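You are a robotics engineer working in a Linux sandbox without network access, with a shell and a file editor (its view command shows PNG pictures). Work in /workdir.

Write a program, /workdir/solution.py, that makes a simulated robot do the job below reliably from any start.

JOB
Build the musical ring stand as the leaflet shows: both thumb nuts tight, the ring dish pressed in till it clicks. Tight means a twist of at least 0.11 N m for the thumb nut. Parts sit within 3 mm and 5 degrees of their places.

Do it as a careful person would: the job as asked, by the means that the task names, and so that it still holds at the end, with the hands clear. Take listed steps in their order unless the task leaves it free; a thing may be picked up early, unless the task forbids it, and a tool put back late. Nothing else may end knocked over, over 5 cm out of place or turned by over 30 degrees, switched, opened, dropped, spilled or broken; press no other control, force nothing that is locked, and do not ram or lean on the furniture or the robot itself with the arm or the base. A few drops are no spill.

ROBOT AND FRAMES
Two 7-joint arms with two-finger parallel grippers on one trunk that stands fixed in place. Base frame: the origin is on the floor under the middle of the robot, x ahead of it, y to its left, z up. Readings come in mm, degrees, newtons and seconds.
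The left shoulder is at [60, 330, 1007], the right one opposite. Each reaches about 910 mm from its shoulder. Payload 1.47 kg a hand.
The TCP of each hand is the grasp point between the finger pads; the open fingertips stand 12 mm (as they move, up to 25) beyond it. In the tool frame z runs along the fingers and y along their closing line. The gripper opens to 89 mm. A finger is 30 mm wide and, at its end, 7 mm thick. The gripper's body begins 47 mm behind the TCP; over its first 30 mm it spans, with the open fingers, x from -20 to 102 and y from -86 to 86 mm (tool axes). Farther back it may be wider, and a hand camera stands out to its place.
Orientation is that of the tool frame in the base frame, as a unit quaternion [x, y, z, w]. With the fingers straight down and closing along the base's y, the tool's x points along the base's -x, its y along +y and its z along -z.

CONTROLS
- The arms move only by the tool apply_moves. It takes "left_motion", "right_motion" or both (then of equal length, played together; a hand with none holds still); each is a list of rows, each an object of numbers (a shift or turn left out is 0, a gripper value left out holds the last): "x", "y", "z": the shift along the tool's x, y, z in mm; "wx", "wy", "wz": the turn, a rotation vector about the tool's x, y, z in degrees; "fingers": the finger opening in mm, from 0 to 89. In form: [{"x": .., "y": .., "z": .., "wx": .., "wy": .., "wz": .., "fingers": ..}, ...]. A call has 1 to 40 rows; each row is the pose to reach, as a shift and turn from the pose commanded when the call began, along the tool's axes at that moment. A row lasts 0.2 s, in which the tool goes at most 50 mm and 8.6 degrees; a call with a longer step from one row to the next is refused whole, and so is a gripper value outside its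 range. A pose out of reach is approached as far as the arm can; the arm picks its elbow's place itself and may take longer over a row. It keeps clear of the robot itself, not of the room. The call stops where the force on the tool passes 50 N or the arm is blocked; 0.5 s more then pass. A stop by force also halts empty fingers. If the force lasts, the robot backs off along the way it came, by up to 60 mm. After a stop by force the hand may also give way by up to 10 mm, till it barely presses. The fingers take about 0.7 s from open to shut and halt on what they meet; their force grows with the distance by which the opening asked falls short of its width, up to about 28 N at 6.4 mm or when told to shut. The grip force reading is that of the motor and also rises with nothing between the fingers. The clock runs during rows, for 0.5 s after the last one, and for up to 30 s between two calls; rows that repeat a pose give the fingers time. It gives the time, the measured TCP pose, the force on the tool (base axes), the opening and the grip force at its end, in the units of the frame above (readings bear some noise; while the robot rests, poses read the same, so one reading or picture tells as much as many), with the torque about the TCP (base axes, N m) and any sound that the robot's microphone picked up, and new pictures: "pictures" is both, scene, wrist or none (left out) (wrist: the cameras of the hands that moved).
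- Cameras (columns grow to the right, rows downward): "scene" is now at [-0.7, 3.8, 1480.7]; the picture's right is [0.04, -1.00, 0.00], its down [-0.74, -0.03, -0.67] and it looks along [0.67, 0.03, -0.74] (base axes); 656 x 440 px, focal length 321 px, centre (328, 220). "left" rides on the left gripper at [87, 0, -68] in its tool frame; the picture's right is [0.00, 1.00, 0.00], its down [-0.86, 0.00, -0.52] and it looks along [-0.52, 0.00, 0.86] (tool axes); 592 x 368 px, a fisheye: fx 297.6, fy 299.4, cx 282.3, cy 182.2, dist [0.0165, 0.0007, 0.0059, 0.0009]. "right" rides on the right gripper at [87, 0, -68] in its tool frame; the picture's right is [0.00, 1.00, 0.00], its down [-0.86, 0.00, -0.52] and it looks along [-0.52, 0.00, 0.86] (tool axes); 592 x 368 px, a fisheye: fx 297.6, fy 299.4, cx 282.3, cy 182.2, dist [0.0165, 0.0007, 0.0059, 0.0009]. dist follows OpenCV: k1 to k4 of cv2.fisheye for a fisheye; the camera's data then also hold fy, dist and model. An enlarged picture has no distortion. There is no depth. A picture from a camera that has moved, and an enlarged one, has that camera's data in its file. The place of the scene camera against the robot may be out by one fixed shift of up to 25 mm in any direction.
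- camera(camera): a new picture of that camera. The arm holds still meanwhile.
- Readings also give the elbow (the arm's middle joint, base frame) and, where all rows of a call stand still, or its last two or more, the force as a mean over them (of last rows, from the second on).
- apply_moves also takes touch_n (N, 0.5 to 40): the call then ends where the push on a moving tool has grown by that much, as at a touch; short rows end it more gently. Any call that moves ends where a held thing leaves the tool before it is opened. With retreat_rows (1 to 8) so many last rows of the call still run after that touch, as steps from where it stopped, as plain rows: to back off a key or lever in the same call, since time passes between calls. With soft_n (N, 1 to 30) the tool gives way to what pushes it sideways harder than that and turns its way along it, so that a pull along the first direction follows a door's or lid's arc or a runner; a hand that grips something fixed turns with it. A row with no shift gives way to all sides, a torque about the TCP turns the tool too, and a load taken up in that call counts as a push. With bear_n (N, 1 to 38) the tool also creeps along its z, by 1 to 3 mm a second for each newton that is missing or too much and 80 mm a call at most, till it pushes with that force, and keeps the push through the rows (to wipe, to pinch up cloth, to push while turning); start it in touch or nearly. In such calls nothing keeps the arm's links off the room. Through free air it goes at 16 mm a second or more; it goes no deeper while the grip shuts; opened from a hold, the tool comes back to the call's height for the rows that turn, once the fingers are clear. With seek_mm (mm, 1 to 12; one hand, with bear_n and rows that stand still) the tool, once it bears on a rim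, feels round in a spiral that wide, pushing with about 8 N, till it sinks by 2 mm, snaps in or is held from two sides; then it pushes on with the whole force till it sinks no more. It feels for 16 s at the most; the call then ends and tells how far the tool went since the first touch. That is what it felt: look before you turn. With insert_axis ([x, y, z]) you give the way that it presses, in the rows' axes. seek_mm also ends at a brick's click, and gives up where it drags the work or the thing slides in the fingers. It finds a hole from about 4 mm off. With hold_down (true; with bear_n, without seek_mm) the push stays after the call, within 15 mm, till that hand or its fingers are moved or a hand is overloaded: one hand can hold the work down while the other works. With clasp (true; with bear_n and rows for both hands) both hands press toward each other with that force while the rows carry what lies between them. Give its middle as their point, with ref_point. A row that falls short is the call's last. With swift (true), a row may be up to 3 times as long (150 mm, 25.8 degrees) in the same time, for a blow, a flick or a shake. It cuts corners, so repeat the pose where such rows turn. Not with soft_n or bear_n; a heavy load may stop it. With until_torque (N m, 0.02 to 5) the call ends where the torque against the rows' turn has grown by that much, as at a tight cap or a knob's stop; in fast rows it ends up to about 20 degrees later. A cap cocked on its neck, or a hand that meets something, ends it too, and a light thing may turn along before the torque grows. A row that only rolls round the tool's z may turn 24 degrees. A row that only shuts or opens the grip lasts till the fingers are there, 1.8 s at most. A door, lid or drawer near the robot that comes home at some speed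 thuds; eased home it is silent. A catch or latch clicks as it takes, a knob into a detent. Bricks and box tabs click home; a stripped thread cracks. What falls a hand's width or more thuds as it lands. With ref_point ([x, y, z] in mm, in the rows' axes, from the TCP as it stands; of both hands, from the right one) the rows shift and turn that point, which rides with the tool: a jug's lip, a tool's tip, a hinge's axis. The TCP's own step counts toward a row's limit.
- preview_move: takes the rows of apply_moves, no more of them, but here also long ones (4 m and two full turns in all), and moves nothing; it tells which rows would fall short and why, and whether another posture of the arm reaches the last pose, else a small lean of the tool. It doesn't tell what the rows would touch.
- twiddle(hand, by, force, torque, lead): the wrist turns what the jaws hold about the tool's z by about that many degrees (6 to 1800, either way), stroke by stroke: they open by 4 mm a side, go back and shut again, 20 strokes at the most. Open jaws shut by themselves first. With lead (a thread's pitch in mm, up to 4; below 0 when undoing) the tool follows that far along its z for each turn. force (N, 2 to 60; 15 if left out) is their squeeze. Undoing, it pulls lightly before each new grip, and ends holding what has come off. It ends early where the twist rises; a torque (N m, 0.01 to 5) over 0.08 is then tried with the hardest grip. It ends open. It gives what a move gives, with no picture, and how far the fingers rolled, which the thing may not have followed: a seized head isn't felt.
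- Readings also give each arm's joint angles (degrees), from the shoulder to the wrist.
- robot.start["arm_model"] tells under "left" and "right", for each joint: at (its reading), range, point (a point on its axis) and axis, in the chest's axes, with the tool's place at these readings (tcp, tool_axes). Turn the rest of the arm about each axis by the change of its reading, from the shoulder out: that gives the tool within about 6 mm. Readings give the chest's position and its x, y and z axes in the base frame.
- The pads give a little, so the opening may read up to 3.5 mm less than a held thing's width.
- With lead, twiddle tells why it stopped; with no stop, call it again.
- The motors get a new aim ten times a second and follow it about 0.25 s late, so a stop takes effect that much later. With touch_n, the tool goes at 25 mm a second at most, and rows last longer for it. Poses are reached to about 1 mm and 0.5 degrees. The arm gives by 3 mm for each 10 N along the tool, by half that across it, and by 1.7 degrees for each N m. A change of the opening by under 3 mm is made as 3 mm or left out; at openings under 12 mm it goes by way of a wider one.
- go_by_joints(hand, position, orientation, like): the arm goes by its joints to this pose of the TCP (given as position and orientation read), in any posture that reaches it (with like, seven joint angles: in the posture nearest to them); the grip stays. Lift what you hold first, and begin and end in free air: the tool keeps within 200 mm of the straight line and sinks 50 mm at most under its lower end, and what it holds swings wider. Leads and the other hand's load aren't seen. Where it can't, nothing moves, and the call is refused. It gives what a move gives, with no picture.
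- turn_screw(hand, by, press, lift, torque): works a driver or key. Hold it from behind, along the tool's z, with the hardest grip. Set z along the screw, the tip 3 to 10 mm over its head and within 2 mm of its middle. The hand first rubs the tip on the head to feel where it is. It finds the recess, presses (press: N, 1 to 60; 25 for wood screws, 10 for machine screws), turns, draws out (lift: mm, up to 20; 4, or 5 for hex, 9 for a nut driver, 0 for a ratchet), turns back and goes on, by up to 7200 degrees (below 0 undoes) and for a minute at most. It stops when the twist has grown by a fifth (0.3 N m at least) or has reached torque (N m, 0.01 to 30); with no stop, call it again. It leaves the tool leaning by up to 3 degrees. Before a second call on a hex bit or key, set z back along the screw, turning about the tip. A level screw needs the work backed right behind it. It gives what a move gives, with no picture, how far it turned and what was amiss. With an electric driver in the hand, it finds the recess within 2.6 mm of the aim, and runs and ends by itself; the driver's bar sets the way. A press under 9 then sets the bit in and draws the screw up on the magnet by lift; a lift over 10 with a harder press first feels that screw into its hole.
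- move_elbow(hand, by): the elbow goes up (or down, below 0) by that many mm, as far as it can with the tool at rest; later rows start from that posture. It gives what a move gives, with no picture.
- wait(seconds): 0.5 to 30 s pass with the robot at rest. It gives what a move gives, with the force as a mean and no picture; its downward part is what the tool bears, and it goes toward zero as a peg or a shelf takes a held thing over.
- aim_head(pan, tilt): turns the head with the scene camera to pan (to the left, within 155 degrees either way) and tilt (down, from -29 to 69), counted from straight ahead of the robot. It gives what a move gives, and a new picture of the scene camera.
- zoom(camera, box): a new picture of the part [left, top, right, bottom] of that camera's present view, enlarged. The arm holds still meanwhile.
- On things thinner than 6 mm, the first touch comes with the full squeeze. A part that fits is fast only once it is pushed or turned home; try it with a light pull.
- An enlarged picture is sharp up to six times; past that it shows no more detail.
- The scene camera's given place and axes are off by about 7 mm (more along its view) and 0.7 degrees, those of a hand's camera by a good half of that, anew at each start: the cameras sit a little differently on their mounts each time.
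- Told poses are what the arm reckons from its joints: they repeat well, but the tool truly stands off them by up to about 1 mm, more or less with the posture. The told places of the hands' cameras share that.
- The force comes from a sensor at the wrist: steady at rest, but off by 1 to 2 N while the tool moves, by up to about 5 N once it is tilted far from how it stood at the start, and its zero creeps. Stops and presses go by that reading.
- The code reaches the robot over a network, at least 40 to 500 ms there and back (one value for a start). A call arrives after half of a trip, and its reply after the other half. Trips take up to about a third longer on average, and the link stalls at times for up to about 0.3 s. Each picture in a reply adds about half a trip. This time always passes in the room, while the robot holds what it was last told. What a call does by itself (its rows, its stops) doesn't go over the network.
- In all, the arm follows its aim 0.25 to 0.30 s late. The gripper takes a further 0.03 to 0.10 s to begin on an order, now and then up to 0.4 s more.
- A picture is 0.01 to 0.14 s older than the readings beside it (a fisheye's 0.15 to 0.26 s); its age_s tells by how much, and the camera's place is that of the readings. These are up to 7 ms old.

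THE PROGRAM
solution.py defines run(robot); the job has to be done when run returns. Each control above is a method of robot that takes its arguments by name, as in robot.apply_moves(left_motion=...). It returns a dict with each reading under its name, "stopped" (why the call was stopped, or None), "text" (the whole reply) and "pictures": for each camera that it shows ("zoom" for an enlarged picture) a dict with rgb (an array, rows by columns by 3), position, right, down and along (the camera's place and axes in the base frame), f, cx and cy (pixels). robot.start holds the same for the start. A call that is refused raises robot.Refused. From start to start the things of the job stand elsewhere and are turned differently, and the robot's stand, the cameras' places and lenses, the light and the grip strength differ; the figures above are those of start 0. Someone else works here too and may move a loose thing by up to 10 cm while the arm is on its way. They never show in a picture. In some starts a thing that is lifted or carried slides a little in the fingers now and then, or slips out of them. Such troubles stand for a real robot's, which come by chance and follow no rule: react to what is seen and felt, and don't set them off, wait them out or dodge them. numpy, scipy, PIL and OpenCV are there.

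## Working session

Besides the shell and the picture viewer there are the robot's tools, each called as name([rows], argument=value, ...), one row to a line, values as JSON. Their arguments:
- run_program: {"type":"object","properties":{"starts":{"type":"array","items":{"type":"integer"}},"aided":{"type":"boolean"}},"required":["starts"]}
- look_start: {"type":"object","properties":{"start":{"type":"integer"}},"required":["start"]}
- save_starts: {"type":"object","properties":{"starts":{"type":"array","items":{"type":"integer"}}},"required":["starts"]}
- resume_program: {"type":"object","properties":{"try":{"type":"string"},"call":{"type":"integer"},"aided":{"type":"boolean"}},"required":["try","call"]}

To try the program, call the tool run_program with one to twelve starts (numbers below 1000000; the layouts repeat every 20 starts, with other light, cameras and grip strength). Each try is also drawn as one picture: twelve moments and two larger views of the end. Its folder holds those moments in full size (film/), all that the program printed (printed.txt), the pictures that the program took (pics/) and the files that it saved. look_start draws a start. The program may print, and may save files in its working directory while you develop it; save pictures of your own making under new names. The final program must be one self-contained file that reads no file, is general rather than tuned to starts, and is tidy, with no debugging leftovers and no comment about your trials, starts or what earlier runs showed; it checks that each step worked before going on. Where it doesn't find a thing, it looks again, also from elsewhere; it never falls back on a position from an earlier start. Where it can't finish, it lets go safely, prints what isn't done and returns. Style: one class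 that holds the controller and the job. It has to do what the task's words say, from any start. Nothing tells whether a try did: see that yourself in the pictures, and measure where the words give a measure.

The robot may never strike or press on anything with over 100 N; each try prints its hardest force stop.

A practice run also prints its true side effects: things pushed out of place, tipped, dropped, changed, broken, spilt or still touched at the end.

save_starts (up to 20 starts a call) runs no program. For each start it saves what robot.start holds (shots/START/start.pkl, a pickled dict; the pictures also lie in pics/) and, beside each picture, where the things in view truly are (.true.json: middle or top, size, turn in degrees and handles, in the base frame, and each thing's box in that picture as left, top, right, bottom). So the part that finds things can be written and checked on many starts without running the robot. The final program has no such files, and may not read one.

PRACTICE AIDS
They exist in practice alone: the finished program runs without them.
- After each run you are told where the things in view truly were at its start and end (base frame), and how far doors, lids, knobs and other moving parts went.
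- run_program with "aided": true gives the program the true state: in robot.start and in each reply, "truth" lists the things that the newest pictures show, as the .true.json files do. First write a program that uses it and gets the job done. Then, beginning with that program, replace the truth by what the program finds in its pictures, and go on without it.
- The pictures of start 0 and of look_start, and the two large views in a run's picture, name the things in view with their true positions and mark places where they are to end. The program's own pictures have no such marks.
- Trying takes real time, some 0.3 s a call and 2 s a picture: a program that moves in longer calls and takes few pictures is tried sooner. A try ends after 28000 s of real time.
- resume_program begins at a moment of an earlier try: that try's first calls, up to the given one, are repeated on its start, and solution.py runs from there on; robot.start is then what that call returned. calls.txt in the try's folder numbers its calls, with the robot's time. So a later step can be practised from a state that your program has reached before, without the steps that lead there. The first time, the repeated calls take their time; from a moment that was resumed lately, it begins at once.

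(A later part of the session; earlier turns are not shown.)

```bash
cd /workdir && cat dev/p1_geo.py dev/p2_parts.py
```

```text
import contextlib
import functools
import itertools

import cv2
import numpy as np
from scipy import ndimage
from scipy.spatial import ConvexHull, KDTree, distance_matrix
from scipy.spatial.transform import Rotation

X, Y, Z = np.eye(3)
RED, BRASS, WOOD, GREY, WHITE, CLEAR = range(6)


def turn(axis, degrees):
    return Rotation.from_rotvec(np.radians(degrees) * np.asarray(axis, float)).as_matrix()


def frame(position=(0, 0, 0), rotation=np.eye(3)):
    pose = np.eye(4)
    pose[:3, :3], pose[:3, 3] = rotation, position
    return pose


def flat(x, y, z, yaw=0.0):
    return frame((x, y, z), turn(Z, yaw))


def heading(pose):
    """The yaw of a pose's x axis."""
    return np.degrees(np.arctan2(pose[1, 0], pose[0, 0]))


def twist(step):
    """The pose of a shift (mm) and a rotation vector (degrees)."""
    return frame(step[:3], Rotation.from_rotvec(step[3:], degrees=True).as_matrix())


def untwist(pose):
    return np.r_[pose[:3, 3], Rotation.from_matrix(pose[:3, :3]).as_rotvec(degrees=True)]


def apply(pose, points):
    return np.asarray(points, float) @ pose[:3, :3].T + pose[:3, 3]


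inv = np.linalg.inv
norm = np.linalg.norm


def box(x0, x1, y0, y1, z0, z1):
    return np.array([(x, y, z) for x in (x0, x1) for y in (y0, y1) for z in (z0, z1)], float)


def ring(radius, z, x=0.0, y=0.0, sides=24):
    angle = (np.arange(sides) + 0.5) * 2 * np.pi / sides
    return np.c_[x + radius * np.cos(angle), y + radius * np.sin(angle), np.full(sides, z)]


def lathe(*profile, x=0.0, y=0.0, sides=24):
    """The corners of a convex solid of revolution, from its (radius, z) pairs."""
    return np.vstack([ring(radius, z, x, y, sides) for radius, z in profile])


def square(half, z, x=0.0, y=0.0):
    return ring(half * np.sqrt(2), z, x, y, 4)


def build_shape(solids, marks=(), spacing=2.0):
    """A part's model: convex solids with their colours, and outlines (with normals) on their faces."""
    edges, faces, hulls = [], [], []
    chance = np.random.default_rng(0)

    def add_edge(a, b, side_a, side_b, sharp):
        count = max(1, round(norm(b - a) / spacing))
        for share in (np.arange(count) + 0.5) / count:
            edges.append(np.r_[a + share * (b - a), (b - a) / norm(b - a), side_a, side_b, sharp])

    for points, colour in solids:
        hull = ConvexHull(points)
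        middle = points.mean(axis=0)
        hulls.append((np.unique(hull.equations.round(5), axis=0), middle, norm(points - middle, axis=1).max()))
        for i, (corners, neighbours) in enumerate(zip(hull.simplices, hull.neighbors)):
            normal = hull.equations[i, :3]
            for k, j in enumerate(neighbours):
                bend = normal @ hull.equations[j, :3]
                if j > i and bend < 0.9999:
                    add_edge(*points[np.delete(corners, k)], normal, hull.equations[j, :3], bend < 0.6)
            a, b, c = points[corners]
            count = chance.poisson(norm(np.cross(b - a, c - a)) / (8 * spacing ** 2))
            faces += [np.r_[mix @ points[corners], normal, colour] for mix in chance.dirichlet((1, 1, 1), count)]
    for outline, normal in marks:
        for a, b in zip(outline, np.roll(outline, -1, axis=0)):
            add_edge(a, b, normal, normal, True)
    return {"edges": np.array(edges), "faces": np.array(faces), "hulls": hulls,
            "solids": [points for points, _ in solids], "corners": np.vstack([points for points, _ in solids])}


def joined(pieces):
    """One model made of several, each given with its pose."""
    edges, faces, hulls, solids = [], [], [], []
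    for shape, pose in pieces:
        for rows, whole in ((shape["edges"], edges), (shape["faces"], faces)):
            directions = (rows[:, 3:-1].reshape(len(rows), -1, 3) @ pose[:3, :3].T).reshape(len(rows), -1)
            whole.append(np.c_[apply(pose, rows[:, :3]), directions, rows[:, -1]])
        hulls += [(planes @ inv(pose), apply(pose, middle), radius) for planes, middle, radius in shape["hulls"]]
        solids += [apply(pose, corners) for corners in shape["solids"]]
    return {"edges": np.vstack(edges), "faces": np.vstack(faces), "hulls": hulls, "solids": solids,
            "corners": np.vstack(solids)}


def hidden(points, eye, hulls, margin=-0.1):
    """Which points are screened from the eye by the hulls, grown by the margin."""
    screened = np.zeros(len(points), bool)
    rays = (points - eye) / norm(points - eye, axis=1)[:, None]
    for planes, middle, radius in hulls:
        near = ~screened & ((middle - eye) @ (middle - eye) - (rays @ (middle - eye)) ** 2 < (radius + 3) ** 2)
        outside = points[near] @ planes[:, :3].T + planes[:, 3] - margin
        rate = (eye - points[near]) @ planes[:, :3].T
        reach = -outside / np.where(np.abs(rate) < 1e-9, 1e-9, rate)
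        enter = np.where(rate <= -1e-9, reach, 0).max(axis=1, initial=0)
        screened[near] = enter < np.where(rate > -1e-9, reach, 1).min(axis=1, initial=1)
    return screened


def project(view, points):
    local = (np.asarray(points, float) - view["camera"][:3, 3]) @ view["camera"][:3, :3]
    return view["centre"] + view["f"] * local[..., :2] / np.maximum(local[..., 2:], 1.0)


def on_level(view, pixels, height):
    """Where the rays through the pixels meet a level plane."""
    pixels = np.atleast_2d(pixels)
    rays = np.c_[(pixels - view["centre"]) / view["f"], np.ones(len(pixels))] @ view["camera"][:3, :3].T
    eye = view["camera"][:3, 3]
    return eye + rays * ((height - eye[2]) / rays[:, 2:])


def sample(image, pixels):
    grid = np.ascontiguousarray(pixels, np.float32)
    return cv2.remap(image, grid, None, cv2.INTER_LINEAR, borderMode=cv2.BORDER_REPLICATE)


def in_sight(shape, pose, view, points):
    """Which of the part's points lie in the picture, screened neither by itself nor by anything known."""
    eye = view["camera"][:3, 3]
    world = apply(pose, points)
    pixels = project(view, world)
    seen = ((pixels > 3) & (pixels < np.array(view["image"].shape[1::-1]) - 4)).all(axis=1)
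    seen[seen] = ~hidden(points[seen], apply(inv(pose), eye), shape["hulls"])
    for screen, place, margin in view["screens"]:
        outline = project(view, apply(place, screen["corners"]))
        behind = seen & ((pixels > outline.min(axis=0) - 30) & (pixels < outline.max(axis=0) + 30)).all(axis=1)
        if behind.any():
            back = inv(place)
            seen[behind] = ~hidden(apply(back, world[behind]), apply(back, eye), screen["hulls"], margin)
    return seen


def visible_edges(shape, pose, view):
    """The part's edge points that show in a view, with their pixels and normals in the picture."""
    edges = shape["edges"]
    sight = apply(inv(pose), view["camera"][:3, 3]) - edges[:, :3]
    front_a, front_b = ((edges[:, k:k + 3] * sight).sum(axis=1) > 0 for k in (6, 9))
    edges = edges[np.where(edges[:, 12] > 0, front_a | front_b, front_a != front_b)]
    edges = edges[in_sight(shape, pose, view, edges[:, :3])]
    pixels = project(view, apply(pose, edges[:, :3]))
    along = project(view, apply(pose, edges[:, :3] + 0.1 * edges[:, 3:6])) - pixels
    return edges[:, :3], pixels, along[:, ::-1] * (1, -1) / np.maximum(norm(along, axis=1), 1e-9)[:, None]


def match_edges(view, pixels, normals, reach):
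    """For each pixel, how far along its normal the clearest nearby edge that runs the same way lies, and its strength."""
    steps = np.arange(-round(2 * reach) - 2, round(2 * reach) + 3) * 0.5
    line, aside = pixels[:, None] + steps[:, None] * normals[:, None], normals[:, None, ::-1] * (0.5, -0.5)
    one, other = sample(view["image"], line + aside), sample(view["image"], line - aside)
    profile = (one + other) / 2
    slope = norm(profile[:, 2:] - profile[:, :-2], axis=2)
    slope *= (slope ** 2 / (slope ** 2 + norm(one - other, axis=2)[:, 1:-1] ** 2 + 1e-6)) ** 4
    inner, steps = slope[:, 1:-1], steps[2:-2]
    peak = (inner >= slope[:, :-2]) & (inner >= slope[:, 2:])
    best = np.argmax(peak * np.sqrt(inner) * np.exp(-(steps / reach) ** 2), axis=1)
    rows = np.arange(len(best))
    before, top, after = (slope[rows, best + k] for k in range(3))
    fine = 0.25 * (after - before) / np.maximum(2 * top - before - after, 1e-6)
    return steps[best] + np.clip(fine, -0.25, 0.25), top * peak[rows, best]


def fit(shape, pose, views, spread, reach=4.0, axes=None):
    """Refines a part's pose on the edges in the views.

    The spread (mm and degrees, along and about the axes of a frame) tells how far it may be out; the reach
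    (mm) how far to look for edges. Gives the pose and the share of the edges that were found in place.
    """
    axes = pose if axes is None else axes
    within = inv(axes) @ pose
    free = np.diag(np.asarray(spread, float))[np.asarray(spread) > 0]
    state = np.zeros(len(free))
    share = 0.0
    for width in reach * np.array([1, 1, 0.7, 0.5, 0.35, 0.2, 0, 0]):
        now = axes @ twist(state @ free) @ within
        nudged = [axes @ twist(state @ free + 1e-3 * row) @ within for row in free]
        slopes, gaps, weights, found = [], [], [], []
        for view in views:
            points, pixels, normals = visible_edges(view.get("shape", shape), now, view)
            if len(points) < 8:
                continue
            scale = view["f"] / norm(now[:3, 3] - view["camera"][:3, 3])
            span = max(2.0, max(width, 0.6) * scale)
            gap, strength = match_edges(view, pixels, normals, span)
            slopes.append(np.stack([((project(view, apply(other, points)) - pixels) * normals).sum(axis=1) * 1e3
                                    for other in nudged], axis=1))
            gaps.append(gap)
            weights.append(np.c_[np.clip(strength / 6 - 0.3, 0, 1), np.full(len(gap), 0.3 * span)])
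            found.append((strength > 3) & (np.abs(gap) < max(1.3, 0.4 * scale)))
        if not gaps:
            return now, 0.0
        slopes, gaps, (clear, noise) = np.vstack(slopes), np.concatenate(gaps), np.vstack(weights).T
        step = np.zeros(len(free))
        for _ in range(6):
            weight = clear / (1 + ((gaps - slopes @ step) / noise) ** 2) / (10 * noise ** 2)
            step = np.linalg.solve((slopes.T * weight) @ slopes + np.eye(len(free)),
                                   (slopes.T * weight) @ gaps - state)
        state += step
        share = np.concatenate(found).mean()
    return axes @ twist(state @ free) @ within, share


def colour_maps(image, white):
    """How well each pixel suits each of the colours, from -1 to 1. A glare suits none and speaks against none."""
    red, green, blue = np.moveaxis(image / white, 2, 0)
    warmth, redness = (red - blue) / (red + 0.04), (red - green) / (red + 0.04)
    cream = cv2.GaussianBlur(warmth + 0.12 * green, (0, 0), 1)
    greyish = (np.abs(warmth) < 0.1) & (green > 0.5)
    cream -= np.median(cream[greyish]) if greyish.any() else 0.12

    def ramp(value, low, high):
        return np.clip(2 * (value - low) / (high - low) - 1, -1, 1)

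    reddish = ramp(redness - 0.52 * warmth, 0.015, 0.055)
    maps = {RED: reddish,
            BRASS: ramp(warmth - 1.7 * redness, 0.04, 0.18),
            WOOD: np.minimum(ramp(warmth, 0.15, 0.3), ramp(warmth - 1.7 * redness, 0, 0.05)),
            GREY: ramp(warmth, 0.35, 0.15),
            WHITE: np.min([ramp(cream, 0.02, 0.08), ramp(warmth, 0.3, 0.2), ramp(green, 0.4, 0.6), -reddish], axis=0),
            CLEAR: np.zeros_like(warmth)}
    return np.stack([maps[colour] * (image.min(axis=2) < 235) for colour in sorted(maps)]).astype(np.float32)


def edge_maps(view, slack, point):
    """How near each pixel is to an edge, for eight directions of its normal; the slack is in mm at a point."""
    blur = max(1, round(slack * view["f"] / norm(point - view["camera"][:3, 3])))
    if blur not in view["edge maps"]:
        across, down = (cv2.Sobel(view["image"], cv2.CV_32F, dx, 1 - dx, scale=0.125) for dx in (1, 0))
        whole = np.sqrt((across ** 2 + down ** 2).sum(axis=2)) + 1e-6
        strength = np.clip(whole / 5 - 0.3, 0, 1) * view.get("mask", 1)
        kernel = cv2.getStructuringElement(cv2.MORPH_ELLIPSE, (2 * round(blur * 0.6) + 1,) * 2)
        maps = []
        for angle in np.arange(8) * np.pi / 8:
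            aligned = norm(across * np.float32(np.cos(angle)) + down * np.float32(np.sin(angle)), axis=2) / whole
            maps.append(cv2.GaussianBlur(cv2.dilate(strength * aligned ** 8, kernel), (0, 0), blur * 0.6))
        view["edge maps"].clear()
        view["edge maps"][blur] = np.stack(maps)
    return view["edge maps"][blur]


def visible_faces(shape, pose, view):
    """The places and colours of the part's face points that show in a view."""
    faces = shape["faces"]
    sight = apply(inv(pose), view["camera"][:3, 3]) - faces[:, :3]
    faces = faces[((faces[:, 3:6] * sight).sum(axis=1) > 0.3 * norm(sight, axis=1)) & (faces[:, 6] != CLEAR)]
    faces = faces[::max(1, len(faces) // 200)]
    faces = faces[in_sight(shape, pose, view, faces[:, :3])]
    return apply(pose, faces[:, :3]), faces[:, 6].astype(int)


def look_up(maps, layers, pixels):
    columns = np.clip(np.rint(pixels[..., 0]).astype(int), 0, maps.shape[2] - 1)
    rows = np.clip(np.rint(pixels[..., 1]).astype(int), 0, maps.shape[1] - 1)
    return maps[layers, rows, columns]


def colour_agreement(shape, pose, view, shifts=np.zeros(3)):
    """How well a view's colours suit a part, for each of the shifts."""
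    spots, colours = visible_faces(shape, pose, view)
    return look_up(view["colours"], colours, project(view, spots + shifts[..., None, :])).sum(axis=-1) / max(1, len(spots))


def edge_agreement(shape, pose, view, shifts, slack):
    """How well a view's edges suit a part to within the slack (mm), for each of the shifts."""
    points, _, normals = visible_edges(shape, pose, view)
    some = slice(None, None, max(1, len(points) // 200))
    layers = np.rint(np.arctan2(normals[some, 1], normals[some, 0]) * 8 / np.pi).astype(int) % 8
    pixels = project(view, apply(pose, points[some]) + shifts[:, None])
    maps = edge_maps(view, slack, apply(pose, shape["corners"].mean(axis=0)))
    return look_up(maps, layers, pixels).sum(axis=1) / max(20, len(layers))


def sweep(shape, poses, views, shifts, slack):
    """Tries each pose at each shift (mm), and gives each at its best shift, the best first."""
    ranked = []
    for pose in poses:
        scores = sum(edge_agreement(shape, pose, view, shifts, slack) + 0.4 * colour_agreement(shape, pose, view, shifts)
                     for view in views)
        ranked.append((-scores.max(), frame(shifts[scores.argmax()]) @ pose))
    return [pose for _, pose in sorted(ranked, key=lambda entry: entry[0])]


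def locate(shape, pose, views, spread, axes):
    """Like fit, for a part that may be out by up to three times the spread."""
    counts = np.where(np.array(spread) >= 2, np.round(3 * np.array(spread) / (0.8, 0.8, 0.8, 3, 3, 3)), 0)
    lines = [np.linspace(-3 * size, 3 * size, int(2 * count + 1)) if count else [0] for size, count in zip(spread, counts)]
    shifts = np.array(list(itertools.product(*lines[:3]))) @ axes[:3, :3].T
    poses = [axes @ twist(np.r_[0, 0, 0, turns]) @ inv(axes) @ pose for turns in itertools.product(*lines[3:])]
    fits = [fit(shape, start, views, spread, 2.5, start @ inv(pose) @ axes)
            for start in (pose, sweep(shape, poses, views, shifts, 0.8)[0])]
    return fits[0] if fits[0][1] > fits[1][1] - 0.02 else fits[1]


def grid(radius, step, first=X, second=Y):
    """Shifts that fill a disc in the plane of two directions."""
    line = step * np.arange(-int(radius / step), int(radius / step) + 1)
    return np.array([a * first + b * second for a in line for b in line if np.hypot(a, b) <= radius])


TABLE = 740.0
PLINTH_TOP = 21.0
EAR = 4.0
TENON = 10.0
PILLAR_BODY = 55.0
STUDS = (-37.0, 37.0)
CORNERS = [(x, y) for x in (-58.0, 58.0) for y in (-43.0, 43.0)]


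def plinth_shape():
    studs = [(lathe((2.5, PLINTH_TOP), (2.5, 34), x=x, sides=12), GREY) for x in STUDS]
    return build_shape([(box(-75, 75, -60, 60, 3, PLINTH_TOP), RED), (box(-50, 50, -35, 35, 0, 3), CLEAR)] + studs,
                       [(square(5.5, PLINTH_TOP, x, y), Z) for x, y in CORNERS])


def movement_shape():
    drum = lathe((5.55, -9.6), (5.55, 22.1))[:, [2, 0, 1]] + (0, 14.6, 13.8)
    return build_shape([(box(-46, 46, -9.7, 9.7, 0, EAR), GREY), (box(-23.5, 23.5, -21, 21, 0, 7.4), GREY),
                        (box(-20, 21.5, -20.6, -8.6, 7.4, 16.1), GREY), (lathe((5.8, 7.4), (5.8, 18.3)), BRASS),
                        (lathe((6.45, 7.4), (6.45, 19), x=-16.6, y=13.5), GREY), (drum, BRASS)],
                       [(ring(3.5, EAR, x, sides=16), Z) for x in STUDS] + [(ring(4.6, 18.3), Z)]
                       + [(ring(2.65, 17.6, x, -14.6, 12), Z) for x in (-10, 13)], spacing=1.5)


def nut_shape():
    return build_shape([(lathe((7, 0), (7, 16)), BRASS), (lathe((10.4, 16), (10.4, 27)), BRASS)],
                       [(ring(4.15, 27), Z), (ring(4.15, 0), -Z)], spacing=1.0)


def pillar_shape():
    top = TENON + PILLAR_BODY
    posts = [(np.vstack([square(2.93, TENON, x, y), square(2.93, top - 3, x, y), square(1.78, top, x, y)]), BRASS)
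             for x in (-5.57, 5.57) for y in (-5.57, 5.57)]
    return build_shape(posts + [(box(-4.5, 4.5, -4.5, 4.5, TENON, top), BRASS),
                                (np.vstack([square(3, 0), square(5, 2), square(5, TENON)]), BRASS),
                                (lathe((3, top), (3, 75), (0.95, 77), sides=12), BRASS)], spacing=1.5)


def pane_shape(length):
    half, bar = length / 2, 5.5
    return build_shape([(box(-half, bar - half, -2, 2, 0, 54), BRASS), (box(half - bar, half, -2, 2, 0, 54), BRASS),
                        (box(bar - half, half - bar, -2, 2, 54 - bar, 54), BRASS),
                        (box(bar - half, half - bar, -2, 2, 0, bar), BRASS),
                        (box(bar - half, half - bar, -1.9, 1.9, bar, 54 - bar), CLEAR)])


def cover_shape():
    return build_shape([(box(-73, 73, -58, 58, 0, 8), RED), (lathe((13.8, 8), (13.8, 22)), BRASS)],
                       [(ring(4.2, 8, x, y, 12), Z) for x, y in CORNERS] + [(ring(5.5, 22, sides=16), Z)])


def dish_shape():
    shape = build_shape([(lathe((1, 0), (2.5, 2.5), (2.5, 71), sides=12), CLEAR),
                         (lathe((10, 71), (27, 74), (27.5, 76), sides=36), WHITE),
                         (lathe((27.5, 76), (27.5, 78.3), sides=36), BRASS),
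                         (lathe((7.7, 78.3), (7.9, 94.7), (3.2, 118), (1.8, 120)), WHITE)], spacing=1.5)
    faces_up = shape["faces"][:, 5] > 0.99
    shape["faces"][faces_up, 6] = WHITE
    return shape


def block_shape(length, width, height):
    return build_shape([(box(-length / 2, length / 2, -width / 2, width / 2, 0, height), WOOD)], spacing=3)


def describe(shape, colour, middle, size, rests, twins):
    """A kind of part: its shape, the colour to look for, where that lies and how wide.

    Each way of resting is a rotation vector with the range of yaws that look different. The twins are the
    turns about its middle that leave the part looking the same.
    """
    poses, middle = [], np.array(middle, float)
    for tip, yaws in rests:
        pose = twist(np.r_[0, 0, 0, tip]) @ frame(-middle)
        pose[2, 3] += TABLE - apply(pose, shape["corners"])[:, 2].min()
        poses.append((pose, yaws))
    return {**shape, "colour": colour, "middle": middle, "size": size, "rests": poses, "sketches": {},
            "twins": np.array([frame(middle) @ twist(np.r_[0, 0, 0, twin]) @ frame(-middle) for twin in twins])}


def spins(step):
    return np.outer(range(0, 360, step), Z)


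LEVEL = [(0 * Y, 180)]
PANE_RESTS = [(tip, 360) for tip in (90 * X, 0 * Y, -90 * X, 90 * Y)]
PANE_TWINS = [0 * Z, 180 * Z, 180 * X, 180 * Y]
KINDS = {
    "plinth": describe(plinth_shape(), RED, (0, 0, 21), 120, LEVEL, spins(180)),
    "cover": describe(cover_shape(), RED, (0, 0, 8), 120, LEVEL, spins(180)),
    "pane holder": describe(block_shape(220, 105, 18), WOOD, (0, 0, 18), 200, LEVEL, spins(360)),
    "pillar holder": describe(block_shape(270, 60, 34), WOOD, (0, 0, 34), 240, LEVEL, spins(360)),
    "movement": describe(movement_shape(), BRASS, (4, 9, 17), 36, [(0 * Y, 360)], spins(360)),
    "nut": describe(nut_shape(), BRASS, (0, 0, 13.5), 22, [(77.5 * Y, 360), (0 * Y, 0), (180 * Y, 0)], spins(2)),
    "dish": describe(dish_shape(), WHITE, (0, 0, 77), 90, [(121 * Y, 360), (72 * Y, 360)], spins(2)),
    "pillar": describe(pillar_shape(), BRASS, (0, 0, 38), 40, [(90 * Y, 360), (0 * Y, 90)], spins(90)),
    "long pane": describe(pane_shape(105), BRASS, (0, 0, 27), 90, PANE_RESTS, PANE_TWINS),
    "short pane": describe(pane_shape(75), BRASS, (0, 0, 27), 75, PANE_RESTS, PANE_TWINS),
}
RACKS = {
    "pane holder": {"long pane 1": flat(-45, 22, 7), "long pane 2": flat(-45, -22, 7),
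                    "short pane 1": flat(82.4, 0, 7, 90), "short pane 2": flat(42.3, 0, 7, 90)},
    "pillar holder": {f"pillar {k + 1}": flat(-110.5 + 46 * k, 0, 24) for k in range(4)},
}
LOOSE = ["plinth", "cover", "pane holder", "pillar holder", "movement", "nut 1", "nut 2", "dish"]


def kind_of(name):
    return name.rstrip(" 1234")


def model(name):
    return KINDS[kind_of(name)]
```

```bash
cd /workdir && cat dev/p3_find.py dev/p4_arm.py
```

```text
SIGHTS = np.array([(np.sqrt(1 - z * z) * np.cos(2.4 * k), np.sqrt(1 - z * z) * np.sin(2.4 * k), z)
                   for k, z in enumerate(np.linspace(-0.997, 0.997, 320))])


def unexplained(view, margin):
    """A mask of the picture: what lies more than the margin (pixels) from all that is known to be in it."""
    mask = np.ones(view["image"].shape[:2], np.uint8)
    for shape, pose, _ in view["screens"]:
        for corners in shape["solids"]:
            if apply(inv(view["camera"]) @ pose, corners)[:, 2].min() < 5:
                continue
            outline = cv2.convexHull(np.clip(project(view, apply(pose, corners)), -5000, 5000).astype(np.int32))
            cv2.fillConvexPoly(mask, outline, 0)
            cv2.polylines(mask, [outline], True, 0, 2 * margin)
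    return mask > 0


def outlines(view):
    """The picture's edges: the shares of each that run upright and level, and their product."""
    across, down = (cv2.Sobel(view["image"], cv2.CV_32F, dx, 1 - dx, scale=0.125) for dx in (1, 0))
    tensor = np.stack([(across * across).sum(axis=2), (down * down).sum(axis=2), (across * down).sum(axis=2)])
    whole = tensor[0] + tensor[1] + 1e-6
    return tensor / whole * np.clip(np.sqrt(whole) / 3 - 1, 0, 1)


def novelty(view, open_table):
    """The view without the edges and colours of known things, nor those that lie beyond the open table."""
    clear = unexplained({**view, "screens": view["hands"]}, 4)
    mask = clear.astype(np.uint8)
    for shape, pose, _ in view["screens"][len(view["hands"]):]:
        radius = round(3 * view["f"] / norm(pose[:3, 3] - view["camera"][:3, 3]))
        for pixel in visible_edges(shape, pose, {**view, "screens": []})[1]:
            cv2.circle(mask, pixel.round().astype(int).tolist(), radius, 0, -1)
    rows, columns = np.indices(mask.shape)
    mask = np.float32(mask * open_table(on_level(view, np.c_[columns.ravel(), rows.ravel()], TABLE)).reshape(mask.shape))
    clear = np.pad(np.float32(clear[2:-2, 2:-2]), 2)[None]
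    return {**view, "mask": mask, "clear": clear, "colours": view["colours"] * mask, "edge maps": {}}


def camera_facing(kind, sight):
    """A view of a part, in its own frame, from a direction and with nothing in the way."""
    return {"camera": frame(kind["middle"] + 400 * sight, Rotation.align_vectors([-sight], [Z])[0].as_matrix()),
            "f": 400, "centre": 300, "image": np.empty((600, 600, 0)), "screens": []}


def surround(kind, camera, points, normals):
    """Points just outside a part's outline, beside its edge points; all is in the part's frame."""
    eye, aside = camera[:3, 3], 3 * normals @ camera[:3, :2].T
    beside = np.vstack([points + aside, points - aside])
    return beside[~hidden(eye + 3 * (beside - eye), eye, kind["hulls"], 1.5)]


def sketch(kind, index):
    """Samples of what shows of a part from one of the sights: edges, coloured faces and what surrounds it."""
    if index not in kind["sketches"]:
        view = camera_facing(kind, SIGHTS[index])
        points, _, normals = visible_edges(kind, np.eye(4), view)
        spots, colours = visible_faces(kind, np.eye(4), view)
        beside = surround(kind, view["camera"], points, normals)
        groups = (np.c_[points, normals @ view["camera"][:3, :2].T], np.c_[spots, np.outer(colours, X)], np.c_[beside, beside])
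        kind["sketches"][index] = np.float32(np.vstack([rows[np.linspace(0, len(rows) - 1, count).astype(int)]
                                                        for rows, count in zip(groups, (64, 24, 24))]))
    return kind["sketches"][index]


def appraise(kind, poses, views, slack):
    """How well the views suit a part at each of many poses, to within the slack (mm)."""
    sums, counts = np.zeros((2, len(poses), 112), np.float32)
    middles = poses[:, :3, :3] @ kind["middle"] + poses[:, :3, 3]
    for view in views:
        shown = (np.abs(project(view, middles) - view["centre"]) < view["centre"] + 30).all(axis=1)
        if not shown.any():
            continue
        local = np.float32(inv(view["camera"]) @ poses[shown])
        sights = ((view["camera"][:3, 3] - middles[shown])[:, None] @ poses[shown, :3, :3])[:, 0]
        indices, which = np.unique((sights @ SIGHTS.T).argmax(axis=1), return_inverse=True)
        rows = np.array([sketch(kind, index) for index in indices])[which]
        back = np.ascontiguousarray(local[:, :3, :3].transpose(0, 2, 1))
        points, normals = rows[..., :3] @ back + local[:, None, :3, 3], rows[:, :64, 3:] @ back
        pixels = np.float32(view["centre"]) + np.float32(view["f"]) * points[..., :2] / points[..., 2:]
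        layers = np.rint(np.arctan2(normals[..., 1], normals[..., 0]) * np.float32(8 / np.pi)).astype(int) % 8
        edges = look_up(edge_maps(view, slack, middles[shown].mean(axis=0)), layers, pixels[:, :64])
        inside = look_up(view["colours"], rows[:, 64:88, 3].astype(int), pixels[:, 64:88])
        outside = np.maximum(0, look_up(view["colours"], kind["colour"], pixels[:, 88:]))
        clear = look_up(view["clear"], 0, pixels)
        sums[shown] += np.hstack([edges, 0.5 * inside, -0.7 * outside]) * clear
        counts[shown] += clear
    return (np.add.reduceat(sums, (0, 64, 88), axis=1) / (np.add.reduceat(counts, (0, 64, 88), axis=1) + (24, 9, 9))).sum(axis=1)


def guesses(kind, views, places, upset, chance, count=40000):
    """Random poses of a part at some of the places, most of them where the views show something new."""
    evidence, weights = np.zeros(len(places)), np.full(len(places), 1e-3)
    for view in views:
        signs = edge_maps(view, 1, places.mean(axis=0)).max(axis=0) + 2 * (view["colours"][kind["colour"]] > 0.5)
        blur = kind["size"] / 4 * view["f"] / norm(places.mean(axis=0) - view["camera"][:3, 3])
        pixels = project(view, places)
        weight = look_up(view["clear"], 0, pixels)
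        evidence += weight * np.log(look_up(cv2.GaussianBlur(np.float32(signs), (0, 0), blur)[None], 0, pixels) + 0.01)
        weights += weight
    odds = np.exp(3 * evidence / weights) * np.minimum(weights, 1) ** 3
    middles = chance.choice(places, count, p=odds / odds.sum()) + chance.uniform(-2.5, 2.5, (count, 3))
    rests = np.array([rest for rest, _ in kind["rests"]])[chance.integers(len(kind["rests"]), size=count)]
    leans = chance.choice((0, 15, 120), (count, 1)) * upset
    turns = (Rotation.from_rotvec(np.outer(chance.uniform(0, 360, count), Z), True)
             * Rotation.from_rotvec(chance.normal(size=(count, 3)) * leans, True))
    middles[:, 2] = np.where(leans[:, 0] > 0, middles[:, 2], rests[:, 2] @ np.r_[kind["middle"], 1])
    poses = np.tile(np.eye(4), (count, 1, 1))
    poses[:, :3, :3] = turns.as_matrix() @ rests[:, :3, :3]
    poses[:, :3, 3] = middles - poses[:, :3, :3] @ kind["middle"]
    return poses


def variations(kind, poses, slack, upset, chance):
    """The poses, each shifted a little and turned about one of its points; now and then it is slid or turned far."""
    count, reach = len(poses), norm(kind["corners"] - kind["middle"], axis=1).max()
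    pivots = np.where(chance.random((count, 1)) < 0.5, kind["middle"], chance.choice(kind["edges"][:, :3], count))
    pivots = (poses[:, :3, :3] @ pivots[..., None])[..., 0] + poses[:, :3, 3]
    tipped = upset & (chance.random(count) < 0.7)
    steps = chance.normal(size=(count, 6)) * slack * np.repeat((1, 70 / reach), 3) * (chance.random((count, 6)) < 0.5)
    own_axes = poses[np.arange(count), :3, chance.integers(3, size=count)]
    steps[:, :3] += own_axes * chance.normal(size=(count, 1)) * reach / 6 * (chance.random((count, 1)) < 0.2)
    steps[~tipped, 2:5] = 0
    axes = np.where(tipped[:, None], own_axes, Z)
    far = np.where(chance.random(count) < 0.5, chance.choice((-90, 90, 180), count), chance.normal(size=count) * 30)
    turns = Rotation.from_rotvec(steps[:, 3:] + axes * (far * (chance.random(count) < 0.25))[:, None], True).as_matrix()
    change = np.tile(np.eye(4), (count, 1, 1))
    change[:, :3, :3], change[:, :3, 3] = turns, steps[:, :3] + pivots - (turns @ pivots[..., None])[..., 0]
    return change @ poses


def distinct(kind, poses, size):
    """The poses but for those that are much like an earlier one, going by the part's middle and its spread."""
    spread = np.cov(kind["faces"][:, :3].T)
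    turns = poses[:, :3, :3]
    lean = turns @ (kind["faces"][:, :3].mean(axis=0) - kind["middle"])
    marks = np.c_[turns @ kind["middle"] + poses[:, :3, 3], 3 * lean,
                  (turns @ spread @ turns.transpose(0, 2, 1)).reshape(-1, 9) / np.sqrt(np.trace(spread))]
    apart, kept = distance_matrix(marks, marks) > size, []
    for k in range(len(poses)):
        if apart[k, kept].all():
            kept.append(k)
    return poses[kept]


def candidates(kind, views, places, upset):
    """A few poses of a part, resting or (if it may be upset) any at all, that suit what is new in the views."""
    chance, outline = np.random.default_rng(0), kind["corners"][ConvexHull(kind["corners"]).vertices]

    def judged(poses, slack):
        poses[:, 2, 3] += np.maximum(0, TABLE - 2 - (poses[:, 2, :3] @ outline.T + poses[:, 2, 3:]).min(axis=1))
        return np.concatenate([appraise(kind, some, views, slack) for some in np.array_split(poses, len(poses) // 2000 + 1)])

    slacks = np.geomspace(np.clip(kind["size"] / 12, 2.5, 7), 1.2, 4)
    poses = guesses(kind, views, places, upset, chance, 50000 if upset else 15000)
    scores, rounds = judged(poses, slacks[0]), 5 if upset else 2
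    for slack, count in zip(np.repeat(slacks, rounds), np.geomspace(200, 5, 4 * rounds).astype(int)):
        seeds = distinct(kind, poses[np.argsort(-scores)[:1000]], kind["size"] / 6)[:count]
        trials = variations(kind, np.repeat(seeds, 1000 * rounds // count, axis=0), slack, upset, chance)
        trials = trials.reshape(len(seeds), -1, 4, 4)
        trials[:, 0] = seeds
        scores = judged(trials.reshape(-1, 4, 4), slack).reshape(len(seeds), -1)
        poses, scores = trials[np.arange(len(seeds)), scores.argmax(axis=1)], scores.max(axis=1)
    return list(poses)


def likeness(kind, pose, view, share):
    """How surely a view shows a part at a fitted pose (1 or more is sure), and how much of the part it shows."""
    camera = inv(pose) @ view["camera"]
    sight = camera[:3, 3] - kind["middle"]
    points, _, normals = visible_edges(kind, pose, view)
    whole = visible_edges(kind, np.eye(4), camera_facing(kind, sight / norm(sight)))[0]
    sureness = share + 0.4 * colour_agreement(kind, pose, view)
    if "new colours" in view and len(points):
        beside = project(view, apply(pose, surround(kind, camera, points, normals)))
        sureness -= 0.6 * np.maximum(0, look_up(view["new colours"], kind["colour"], beside)).sum() / (len(beside) + 1)
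    return sureness, len(points) / len(whole)


def verify(kind, pose, views, spread):
    """How surely the views together show a part near a pose, and the pose fitted to them."""
    pose = fit(kind, pose, views, spread, 3, frame(apply(pose, kind["middle"])))[0]
    singles = [(view, *fit(kind, pose, [view], (1, 1, 1, 0, 0, 0), 2)) for view in views]
    sureness, showing = np.transpose([likeness(kind, single, view, share) for view, single, share in singles])
    return sureness @ showing / max(showing.sum(), 0.8), pose


def right_way_round(kind, found, views):
    """Of a find (sureness, pose) and the part turned over in the same place, that which accounts for more edges."""
    bulk = frame(kind["faces"][:, :3].mean(axis=0))
    flips = [found[1] @ bulk @ frame(rotation=turn(axis, 180)) @ inv(bulk) for axis in (X, Y, Z)]
    finds = [found] + [verify(kind, flip, views, (3, 3, 3, 4, 4, 4)) for flip in flips]
    counts = [sum(len(visible_edges(kind, pose, view)[0]) for view in views) for _, pose in finds]
    return finds[np.argmax([sureness + 0.3 * np.log1p(count) for (sureness, _), count in zip(finds, counts)])]


def recognise(kind, views, open_table, places, upset, hints=()):
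    """How surely the views show a part at one of the places or near one of the hints, and its pose there."""
    fresh = [novelty(view, open_table) for view in views]
    poses = candidates(kind, fresh, places, upset)
    views = [{**view, "new colours": new["colours"]} for view, new in zip(views, fresh)]
    spread = (3, 3, 3, 4, 4, 4) if upset else (3, 3, 0.5, 0, 0, 4)
    best = max((verify(kind, pose, views, spread) for pose in poses), key=lambda find: find[0])
    finds = [verify(kind, pose, views, (1.5, 1.5, 2, 1.5, 1.5, 1.5)) for pose in hints]
    return max([right_way_round(kind, best, views) if upset else best, *finds], key=lambda find: find[0])


def righted(kind, pose):
    """The twin of a pose that stands most upright; made exact if it is near a way of resting on the table."""
    pose = max(pose @ kind["twins"], key=lambda twin: twin[2, 2] - 0.1 * twin[2, 0])
    for (rest, _), twin in itertools.product(kind["rests"], pose @ kind["twins"]):
        change = twin @ inv(rest)
        level = flat(*apply(twin, kind["middle"])[:2], 0, heading(change)) @ rest
        if change[2, 2] > np.cos(np.radians(4)) and abs(apply(twin, kind["middle"])[2] - apply(rest, kind["middle"])[2]) < 4:
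            return level
    return raised(pose, max(0, TABLE - 0.5 - apply(pose, kind["corners"])[:, 2].min()))


def is_resting(kind, pose):
    return any((np.abs(pose[2] - rest[2]) < (0.001, 0.001, 0.001, 3)).all() for rest, _ in kind["rests"])


def table_edge(views, axis, positions, span):
    """The first position (along x or y) where a straight edge runs over the whole span of the other axis."""
    along = np.linspace(*span, 80)
    layers = [(cv2.dilate(outlines(view)[1 - axis], np.ones((3, 3))), unexplained(view, 3)) for view in views]
    for position, slant in itertools.product(positions, (0, -0.01, 0.01, -0.025, 0.025, -0.04, 0.04)):
        line = np.full((len(along), 3), TABLE)
        line[:, axis], line[:, 1 - axis] = position + slant * (along - along.mean()), along
        met = []
        for view, (edges, free) in zip(views, layers):
            column, row = np.rint(project(view, line)).astype(int).T
            inside = (np.minimum(column, row) >= 0) & (column < free.shape[1]) & (row < free.shape[0])
            met += list(edges[row[inside], column[inside]][free[row[inside], column[inside]]])
        if len(met) > 30 and np.mean(met) > 0.7:
            return line[:, axis].max()
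    return None


HANDS = {"left": 1, "right": -1}
DOWN = np.diag([-1.0, 1.0, -1.0])
MOUNT = frame((86.6, 0, -67.8), turn(Y, -31.1) @ turn(Z, 90))


def downward(yaw, tilt=0.0):
    """A tool that points down, tilted toward its camera's side; at yaw 0 the camera is on the -x side."""
    return turn(Z, yaw) @ DOWN @ turn(Y, tilt)


def other_hand(hand):
    return "left" if hand == "right" else "right"


def camera_over(x, y, height, tilt):
    """The pose of a tilted tool that has its camera at a height over a point of the table."""
    rotation = downward(180, tilt)
    return frame((x, y, TABLE + height) - rotation @ MOUNT[:3, 3], rotation)


def camera_on(spot, distance, rotation):
    """The pose of a tool, turned as given, whose camera looks straight at a spot from a distance."""
    return frame(spot - rotation @ apply(MOUNT, distance * Z), rotation)


def fingertip(opening):
    """How far the fingertips stand beyond the TCP."""
    return np.sqrt(54.5 ** 2 - (opening / 2 - 9.1) ** 2) - 29.37


def finger_plate(half, inner, outer, tip, radius):
    """A plate of a finger, with rounded corners at its tip."""
    corner = [(half - radius + radius * np.cos(a), tip - radius + radius * np.sin(a)) for a in np.radians(range(0, 91, 18))]
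    return np.array([(side * x, y, z) for x, z in corner + [(half, tip - 45)] for side in (-1, 1) for y in (inner, outer)])


@functools.lru_cache(None)
def fingers_shape(opening):
    """The ends of the fingers as the hand's camera sees them."""
    tip, solids = fingertip(opening), []
    for side in (-1, 1):
        face, seam, back = side * (opening / 2 + np.array([0, 2.06, 7.03]))
        solids += [finger_plate(14.64, face, seam, tip - 1.48, 2.8), finger_plate(15.78, seam, back, tip, 3.94)]
    shape = build_shape([(solid + (1, 0, 0), GREY) for solid in solids], spacing=0.7)
    edges = shape["edges"]
    return {**shape, "edges": edges[edges[:, 2] > tip - np.where(np.abs(edges[:, 1]) < opening / 2 + 2.5, 35, 12)]}


@functools.lru_cache(None)
def hand_shape(opening, whole=True):
    """The room that the hand (or only what its camera sees of it) takes up, with points all over it."""
    tip, gap, solids = fingertip(opening), opening / 2, []
    for side in (-1, 1):
        solids += [finger_plate(15.8, side * gap, side * (gap + 7.1), tip, 3.9),
                   np.vstack([box(-16, 16, side * gap, side * (gap + 7.1), tip - 12, tip - 11),
                              box(-16, 16, side * gap, side * (gap + 16), tip - 60, tip - 22)])]
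    fingers = build_shape([(solid, GREY) for solid in solids], spacing=4)
    solids = [np.vstack([box(-9, 9, side * gap, side * (gap + 17), tip - 42, tip - 41),
                         box(-9, 9, side * gap, side * (gap + 48), tip - 77, tip - 70), box(-9, 9, 0, side * 51, -82, -80)])
              for side in (-1, 1)]
    solids += [np.vstack([box(-21, 21, -50, 50, -48, -47), box(-37, 37, -45, 45, -152, -151)])]
    if whole:
        solids += [box(-55, -30, -16, 16, -116, -80), box(68, 108, -14, 14, -98, -63), lathe((53, -295), (53, -152), sides=12),
                   np.vstack([box(70, 85, -6, 6, -98, -85), box(30, 36, -6, 6, -130, -112)])]
    body = build_shape([(solid, GREY) for solid in solids], spacing=6)
    fine, coarse = (np.vstack([shape[key][:, :3] for key in ("edges", "faces", "corners")]) for shape in (fingers, body))
    return {**joined([(fingers, np.eye(4)), (body, np.eye(4))]),
            "fine": fine, "coarse": coarse, "points": np.vstack([fine, coarse])}


def forward(arm, joints):
    """The tool's pose for rows of joint angles, with a point on each joint's axis, and the axes."""
    pose, points, axes = np.tile(np.eye(4), (len(joints), 1, 1)), [], []
    for angles, at, point, axis in zip(joints.T, arm["at"], arm["point"], arm["axis"]):
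        points.append(pose[:, :3, :3] @ point + pose[:, :3, 3])
        axes.append(pose[:, :3, :3] @ axis)
        step = np.tile(np.eye(4), (len(joints), 1, 1))
        step[:, :3, :3] = Rotation.from_rotvec(np.outer(angles - at, axis), degrees=True).as_matrix()
        step[:, :3, 3] = point - step[:, :3, :3] @ point
        pose = pose @ step
    return pose @ arm["tool"], np.stack(points, axis=1), np.stack(axes, axis=1)


def solve(arm, poses, seeds=None):
    """Joint angles with the elbow up for each pose, and how strained they are (infinite if out of reach)."""
    if seeds is None:
        seeds = np.tile([0, 10, 0, 100, 0, 70, 0.0], (len(poses), 1))
        seeds[:, 0] = np.degrees(np.arctan2(*(poses[:, :2, 3] - arm["point"][0][:2]).T[::-1])) * arm["axis"][0][2]
    joints = np.array(seeds, float)
    for count in range(32):
        now, points, axes = forward(arm, joints)
        shift = (poses[:, :3, 3] - now[:, :3, 3]) / 300
        swing = np.cross(now[:, :3, 2], poses[:, :3, 2])
        error = np.c_[shift, swing]
        spins = axes - (axes @ now[:, :3, 2:3]) * now[:, None, :3, 2]
        slopes = np.concatenate([np.cross(axes, now[:, None, :3, 3] - points) / 300, spins], axis=2)
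        ease = np.radians(joints) * (0, 0, -0.4, 0, 0, 0, 0) * (count < 24)
        wanted = error - (ease[:, None] @ slopes)[:, 0]
        step = ease + (slopes @ np.linalg.solve(slopes.transpose(0, 2, 1) @ slopes + 1e-3 * np.eye(6), wanted[..., None]))[..., 0]
        joints += np.degrees(step * np.minimum(1, 0.4 / np.abs(step).max(axis=1, initial=1e-9))[:, None])
    roll = np.arctan2(*((poses[:, :3, 0] * now[:, :3, k]).sum(axis=1) for k in (1, 0)))
    joints[:, 6] += np.degrees(roll) * (arm["axis"][6] @ arm["tool"][:3, 2])
    joints = (joints + 180) % 360 - 180
    room = np.minimum(joints - arm["range"][:, 0], arm["range"][:, 1] - joints)
    strain = (np.maximum(0, 1 - room / (60, 30, 60, 60, 80, 40, 60)) ** 2).sum(axis=1)
    return joints, np.where((norm(error, axis=1) < 0.004) & (room.min(axis=1) > 10), strain, np.inf)


def raised(poses, height):
    return frame((0, 0, height)) @ poses


def backed(poses, distance):
    return poses @ frame((0, 0, -distance))


def hovering(poses):
    """Where the tool waits, with the part in its camera's view, before it goes to a grasp."""
    return raised(backed(poses, 45), 55)


def pinch(point, yaw, tilt, width, depth, offset, cost, final=True):
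    """A grasp in a part's frame: the pads take the point at a depth from their tips, and off their middle."""
    pose = frame(point, downward(yaw, tilt)) @ frame((-offset, 0, depth - fingertip(width)))
    return {"pose": pose, "width": width, "contact": frame(point, pose[:3, :3]), "cost": cost, "final": final, "dive": 0}


def from_above(x, floor, yaws, tilts, width, cost=0.0, final=True):
    """Grasps of an upright part, in which the fingers reach down to the floor height."""
    grasps = []
    for yaw, tilt in itertools.product(yaws, tilts):
        grasp = pinch((x, 0, floor + 5), yaw, tilt, width, 5, -8 * np.sign(tilt), cost + abs(tilt) / 25, final)
        lowest = apply(grasp["pose"], finger_plate(15.8, 0, 1, fingertip(width), 3.9))[:, 2].min()
        grasps.append({**grasp, "pose": raised(grasp["pose"], floor - lowest)})
    return grasps


def carried_over(base, grasps, **changes):
    """Grasps that are given in a base frame, in the part's frame."""
    return [{**grasp, "pose": base @ grasp["pose"], "contact": base @ grasp["contact"], **changes} for grasp in grasps]


def from_aside(height, tilts, width, depth, offsets, cost=0.0, final=True):
    """Grasps of a part that lies on its side, across its axis."""
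    return [pinch((0, 0, height), yaw, tilt, width, depth, offset, cost + abs(offset) / 30, final)
            for yaw in (0, 180) for size in tilts for tilt in (size, -size) for offset in offsets]


def for_shifting(kind, yaws, offsets):
    """Grasps straight down on a part that lies in its first way of resting, good only for putting it elsewhere."""
    rest, grasps = KINDS[kind]["rests"][0][0], []
    for yaw, offset in itertools.product(yaws, offsets):
        across = downward(yaw)[:, 1]
        spread = apply(rest, KINDS[kind]["corners"]) @ across
        middle = across * (spread.max() + spread.min()) / 2 + (0, 0, TABLE + 7)
        grasps.append(pinch(middle, yaw, 0, np.ptp(spread), 5, offset, 3.0 + abs(offset) / 10, False))
    return carried_over(inv(rest), grasps)


def either_way(*sizes):
    return sorted({sign * size for size in sizes for sign in (1, -1)})


def pane_grasps(length):
    """Grasps of a pane by its faces and, for when it lies flat, by two of its edges."""
    grasps = from_above(0, 36, SIDES, either_way(0, 15, 30, 45, 60, 75), 4)
    for x in either_way(length / 10, length / 4):
        grasps += from_above(x, 36, SIDES, either_way(0, 20, 45, 60), 4, 1.0)
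    tilts = either_way(0, 15, 30, 45)
    edges = [grasp for x in either_way(0, length / 2 - 18) for grasp in from_above(x, 0, SIDES, tilts, 54, 1)]
    if length + GAPE < 89:
        for y in either_way(0, 12):
            edges += carried_over(flat(0, y, 0), from_above(0, 0, (90, 270), tilts, length, 1 + abs(y) / 20))
    for tip in (90, -90):
        grasps += carried_over(frame((0, 0, 27), turn(X, tip)), edges, final=False, dive=2.2)
    return grasps


def pillar_grasps():
    """Grasps of a pillar from its top and, for when it lies, from its side."""
    grasps = from_above(0, 40, (0, 90, 180, 270), either_way(0, 15, 30), 17)
    for height in (50, 35):
        grasps += carried_over(frame((0, 0, height), turn(Y, -90)), from_above(0, -6.5, SIDES, either_way(0, 15, 30, 45), 17, 1.0))
    return grasps


def dish_grasps():
    """Grasps of the cone that keep the fingers just off the dish, and grasps of the spindle to shift it by."""
    grasps = from_above(0, 80.5, SIDES, either_way(0, 15, 30, 45), 15.8)
    for yaw, tilt in itertools.product(SIDES, either_way(60, 75, 90)):
        grasp = pinch((0, 0, 90), yaw, tilt, 15.8, 6, 0, abs(abs(tilt) - 75) / 60)
        lowest = apply(grasp["pose"], finger_plate(15.8, 0, 1, fingertip(15.8), 3.9))[:, 2].min()
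        grasps.append({**grasp, "pose": raised(grasp["pose"], 80.5 - lowest)})
    return grasps + from_aside(48, (90, 110, 130, 150), 5, 7, (0,), 1.0, False)


GAPE = 11
SIDES, ROUND = (0, 180), range(0, 360, 30)
GRASPS = {
    "plinth": from_above(0, PLINTH_TOP + 2.5, (90, 270), (0, 10, -10, 20, -20, 30), 79)
    + [grasp for x in STUDS for grasp in from_above(x, PLINTH_TOP + 2, range(0, 360, 15), (15, 30, 45), 5, 2.0)],
    "movement": from_above(0, 1.6, SIDES, (0, 10, -10, 20, -20, 30, 40), 42)
    + carried_over(flat(0, 6, 0), from_above(0, 5.2, (90, 270), either_way(0, 15, 30, 45), 46.5, 2.0, False)),
    "nut": from_above(0, 19.5, ROUND, (0,), 21.1) + from_aside(21.5, range(20, 81, 10), 21.1, 7, (-8, -4, 0, 4, 8), 0, False)
    + from_aside(4, (150, 165, 180), 14, 5, (-5, 0, 5), 1.0, False) + for_shifting("nut", ROUND, (-11, 0, 11)),
    "pillar": pillar_grasps(),
    "long pane": pane_grasps(105),
    "short pane": pane_grasps(75),
    "cover": from_above(0, 10, np.arange(0, 360, 22.5), (0, 15, 30, 45, -15), 27.6),
    "dish": dish_grasps(),
}


def pane_pinches(length):
    return ([((x, 0, z), Y, 4) for x in either_way(0, length / 2 - 6) for z in (6, 27, 48)]
            + [((x, 0, 27), Z, 54) for x in either_way(length / 2 - 10)])


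PINCHES = {
    "plinth": [((x, y, 12), Z, 18) for x, y in ((0, 50), (0, -50), (65, 0), (-65, 0))],
    "movement": [((x, 0, 4), Y, 42) for x in either_way(0, 15)] + [((x, 0, 3), Y, 19.4) for x in either_way(34)]
    + [((0, y, z), X, 47) for y in either_way(15) for z in (4, 8)] + [((x, 0, 2), Z, 4) for x in either_way(32)],
    "nut": [((0, 0, z), axis, width) for z, width in ((5, 14), (21.5, 21.1)) for axis in (X, Y)] + [((0, 0, 13.5), Z, 27)],
    "pillar": [((0, 0, z), axis, 17) for z in (15, 26, 38, 50, 60) for axis in (X, Y)] + [((0, 0, 38.5), Z, 77)],
    "long pane": pane_pinches(105),
    "short pane": pane_pinches(75),
    "cover": [((0, 0, 17), turn(Z, yaw) @ Y, 27.6) for yaw in range(0, 180, 30)]
    + [((x, y, 4), Z, 8) for x, y in ((0, 46), (0, -46), (61, 0), (-61, 0))],
    "dish": [((0, 0, z), Y, 5) for z in (20, 35, 50, 62)] + [((0, 0, 90), Y, 15.8), ((0, 0, 76.5), Y, 55)]
    + [((x, y, 75.5), Z, 5.5) for x, y, _ in ring(21, 0, sides=6)],
}


@functools.lru_cache(None)
def makeshift_grasps(kind):
    """Grasps from every side on each line (point, direction, width) along which a part can be pinched."""
    grasps, middle = [], KINDS[kind]["corners"].mean(axis=0)
    for point, axis, width in PINCHES[kind]:
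        base = frame(point, Rotation.align_vectors([axis], [Y])[0].as_matrix())
        grasps += carried_over(base, [pinch((0, 0, 0), yaw, tilt, width, depth, offset,
                                            norm(point - middle) / 15 + abs(offset) / 8 + 6 / depth, False)
                                      for yaw in SIDES for tilt in np.arange(0, 360, 7.5)
                                      for depth, offset in ((7, 0), (3, 0), (5, 10), (5, -10))])
    return grasps


def encloses(grasp, points):
    """Whether the hand, open or shut, keeps off the part whose surface the points cover."""
    local = apply(inv(grasp["pose"]), points)
    return not any((local @ planes[:, :3].T + planes[:, 3] < -0.8).all(axis=1).any() for gape in (1, GAPE)
                   for planes, _, _ in hand_shape(min(89, round(grasp["width"]) + gape))["hulls"])


def opening_for(grasp):
    return min(89, round(grasp["width"]) + GAPE)


def pad_places(grasps):
    """Where the two pads touch the part, for each of the grasps."""
    return np.array([apply(grasp["contact"], np.outer((-0.5, 0.5), Y) * grasp["width"]) for grasp in grasps])


def hands_pass(giving, taking):
    """Whether two hands keep off each other while one comes to its grasp of a part and the other leaves its own."""
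    giver, taker = (hand_shape(opening_for(grasp))["points"] for grasp in (giving, taking))
    tree = KDTree(taker)
    for leaving, coming in ((0, 0), (0, 25), (25, 0), (0, 60), (60, 0), (0, 100), (100, 0), (0, 150)):
        points = apply(inv(backed(taking["pose"], coming)) @ backed(giving["pose"], leaving), giver)
        if np.isfinite(tree.query(points, distance_upper_bound=14)[0]).any():
            return False
    return True
```

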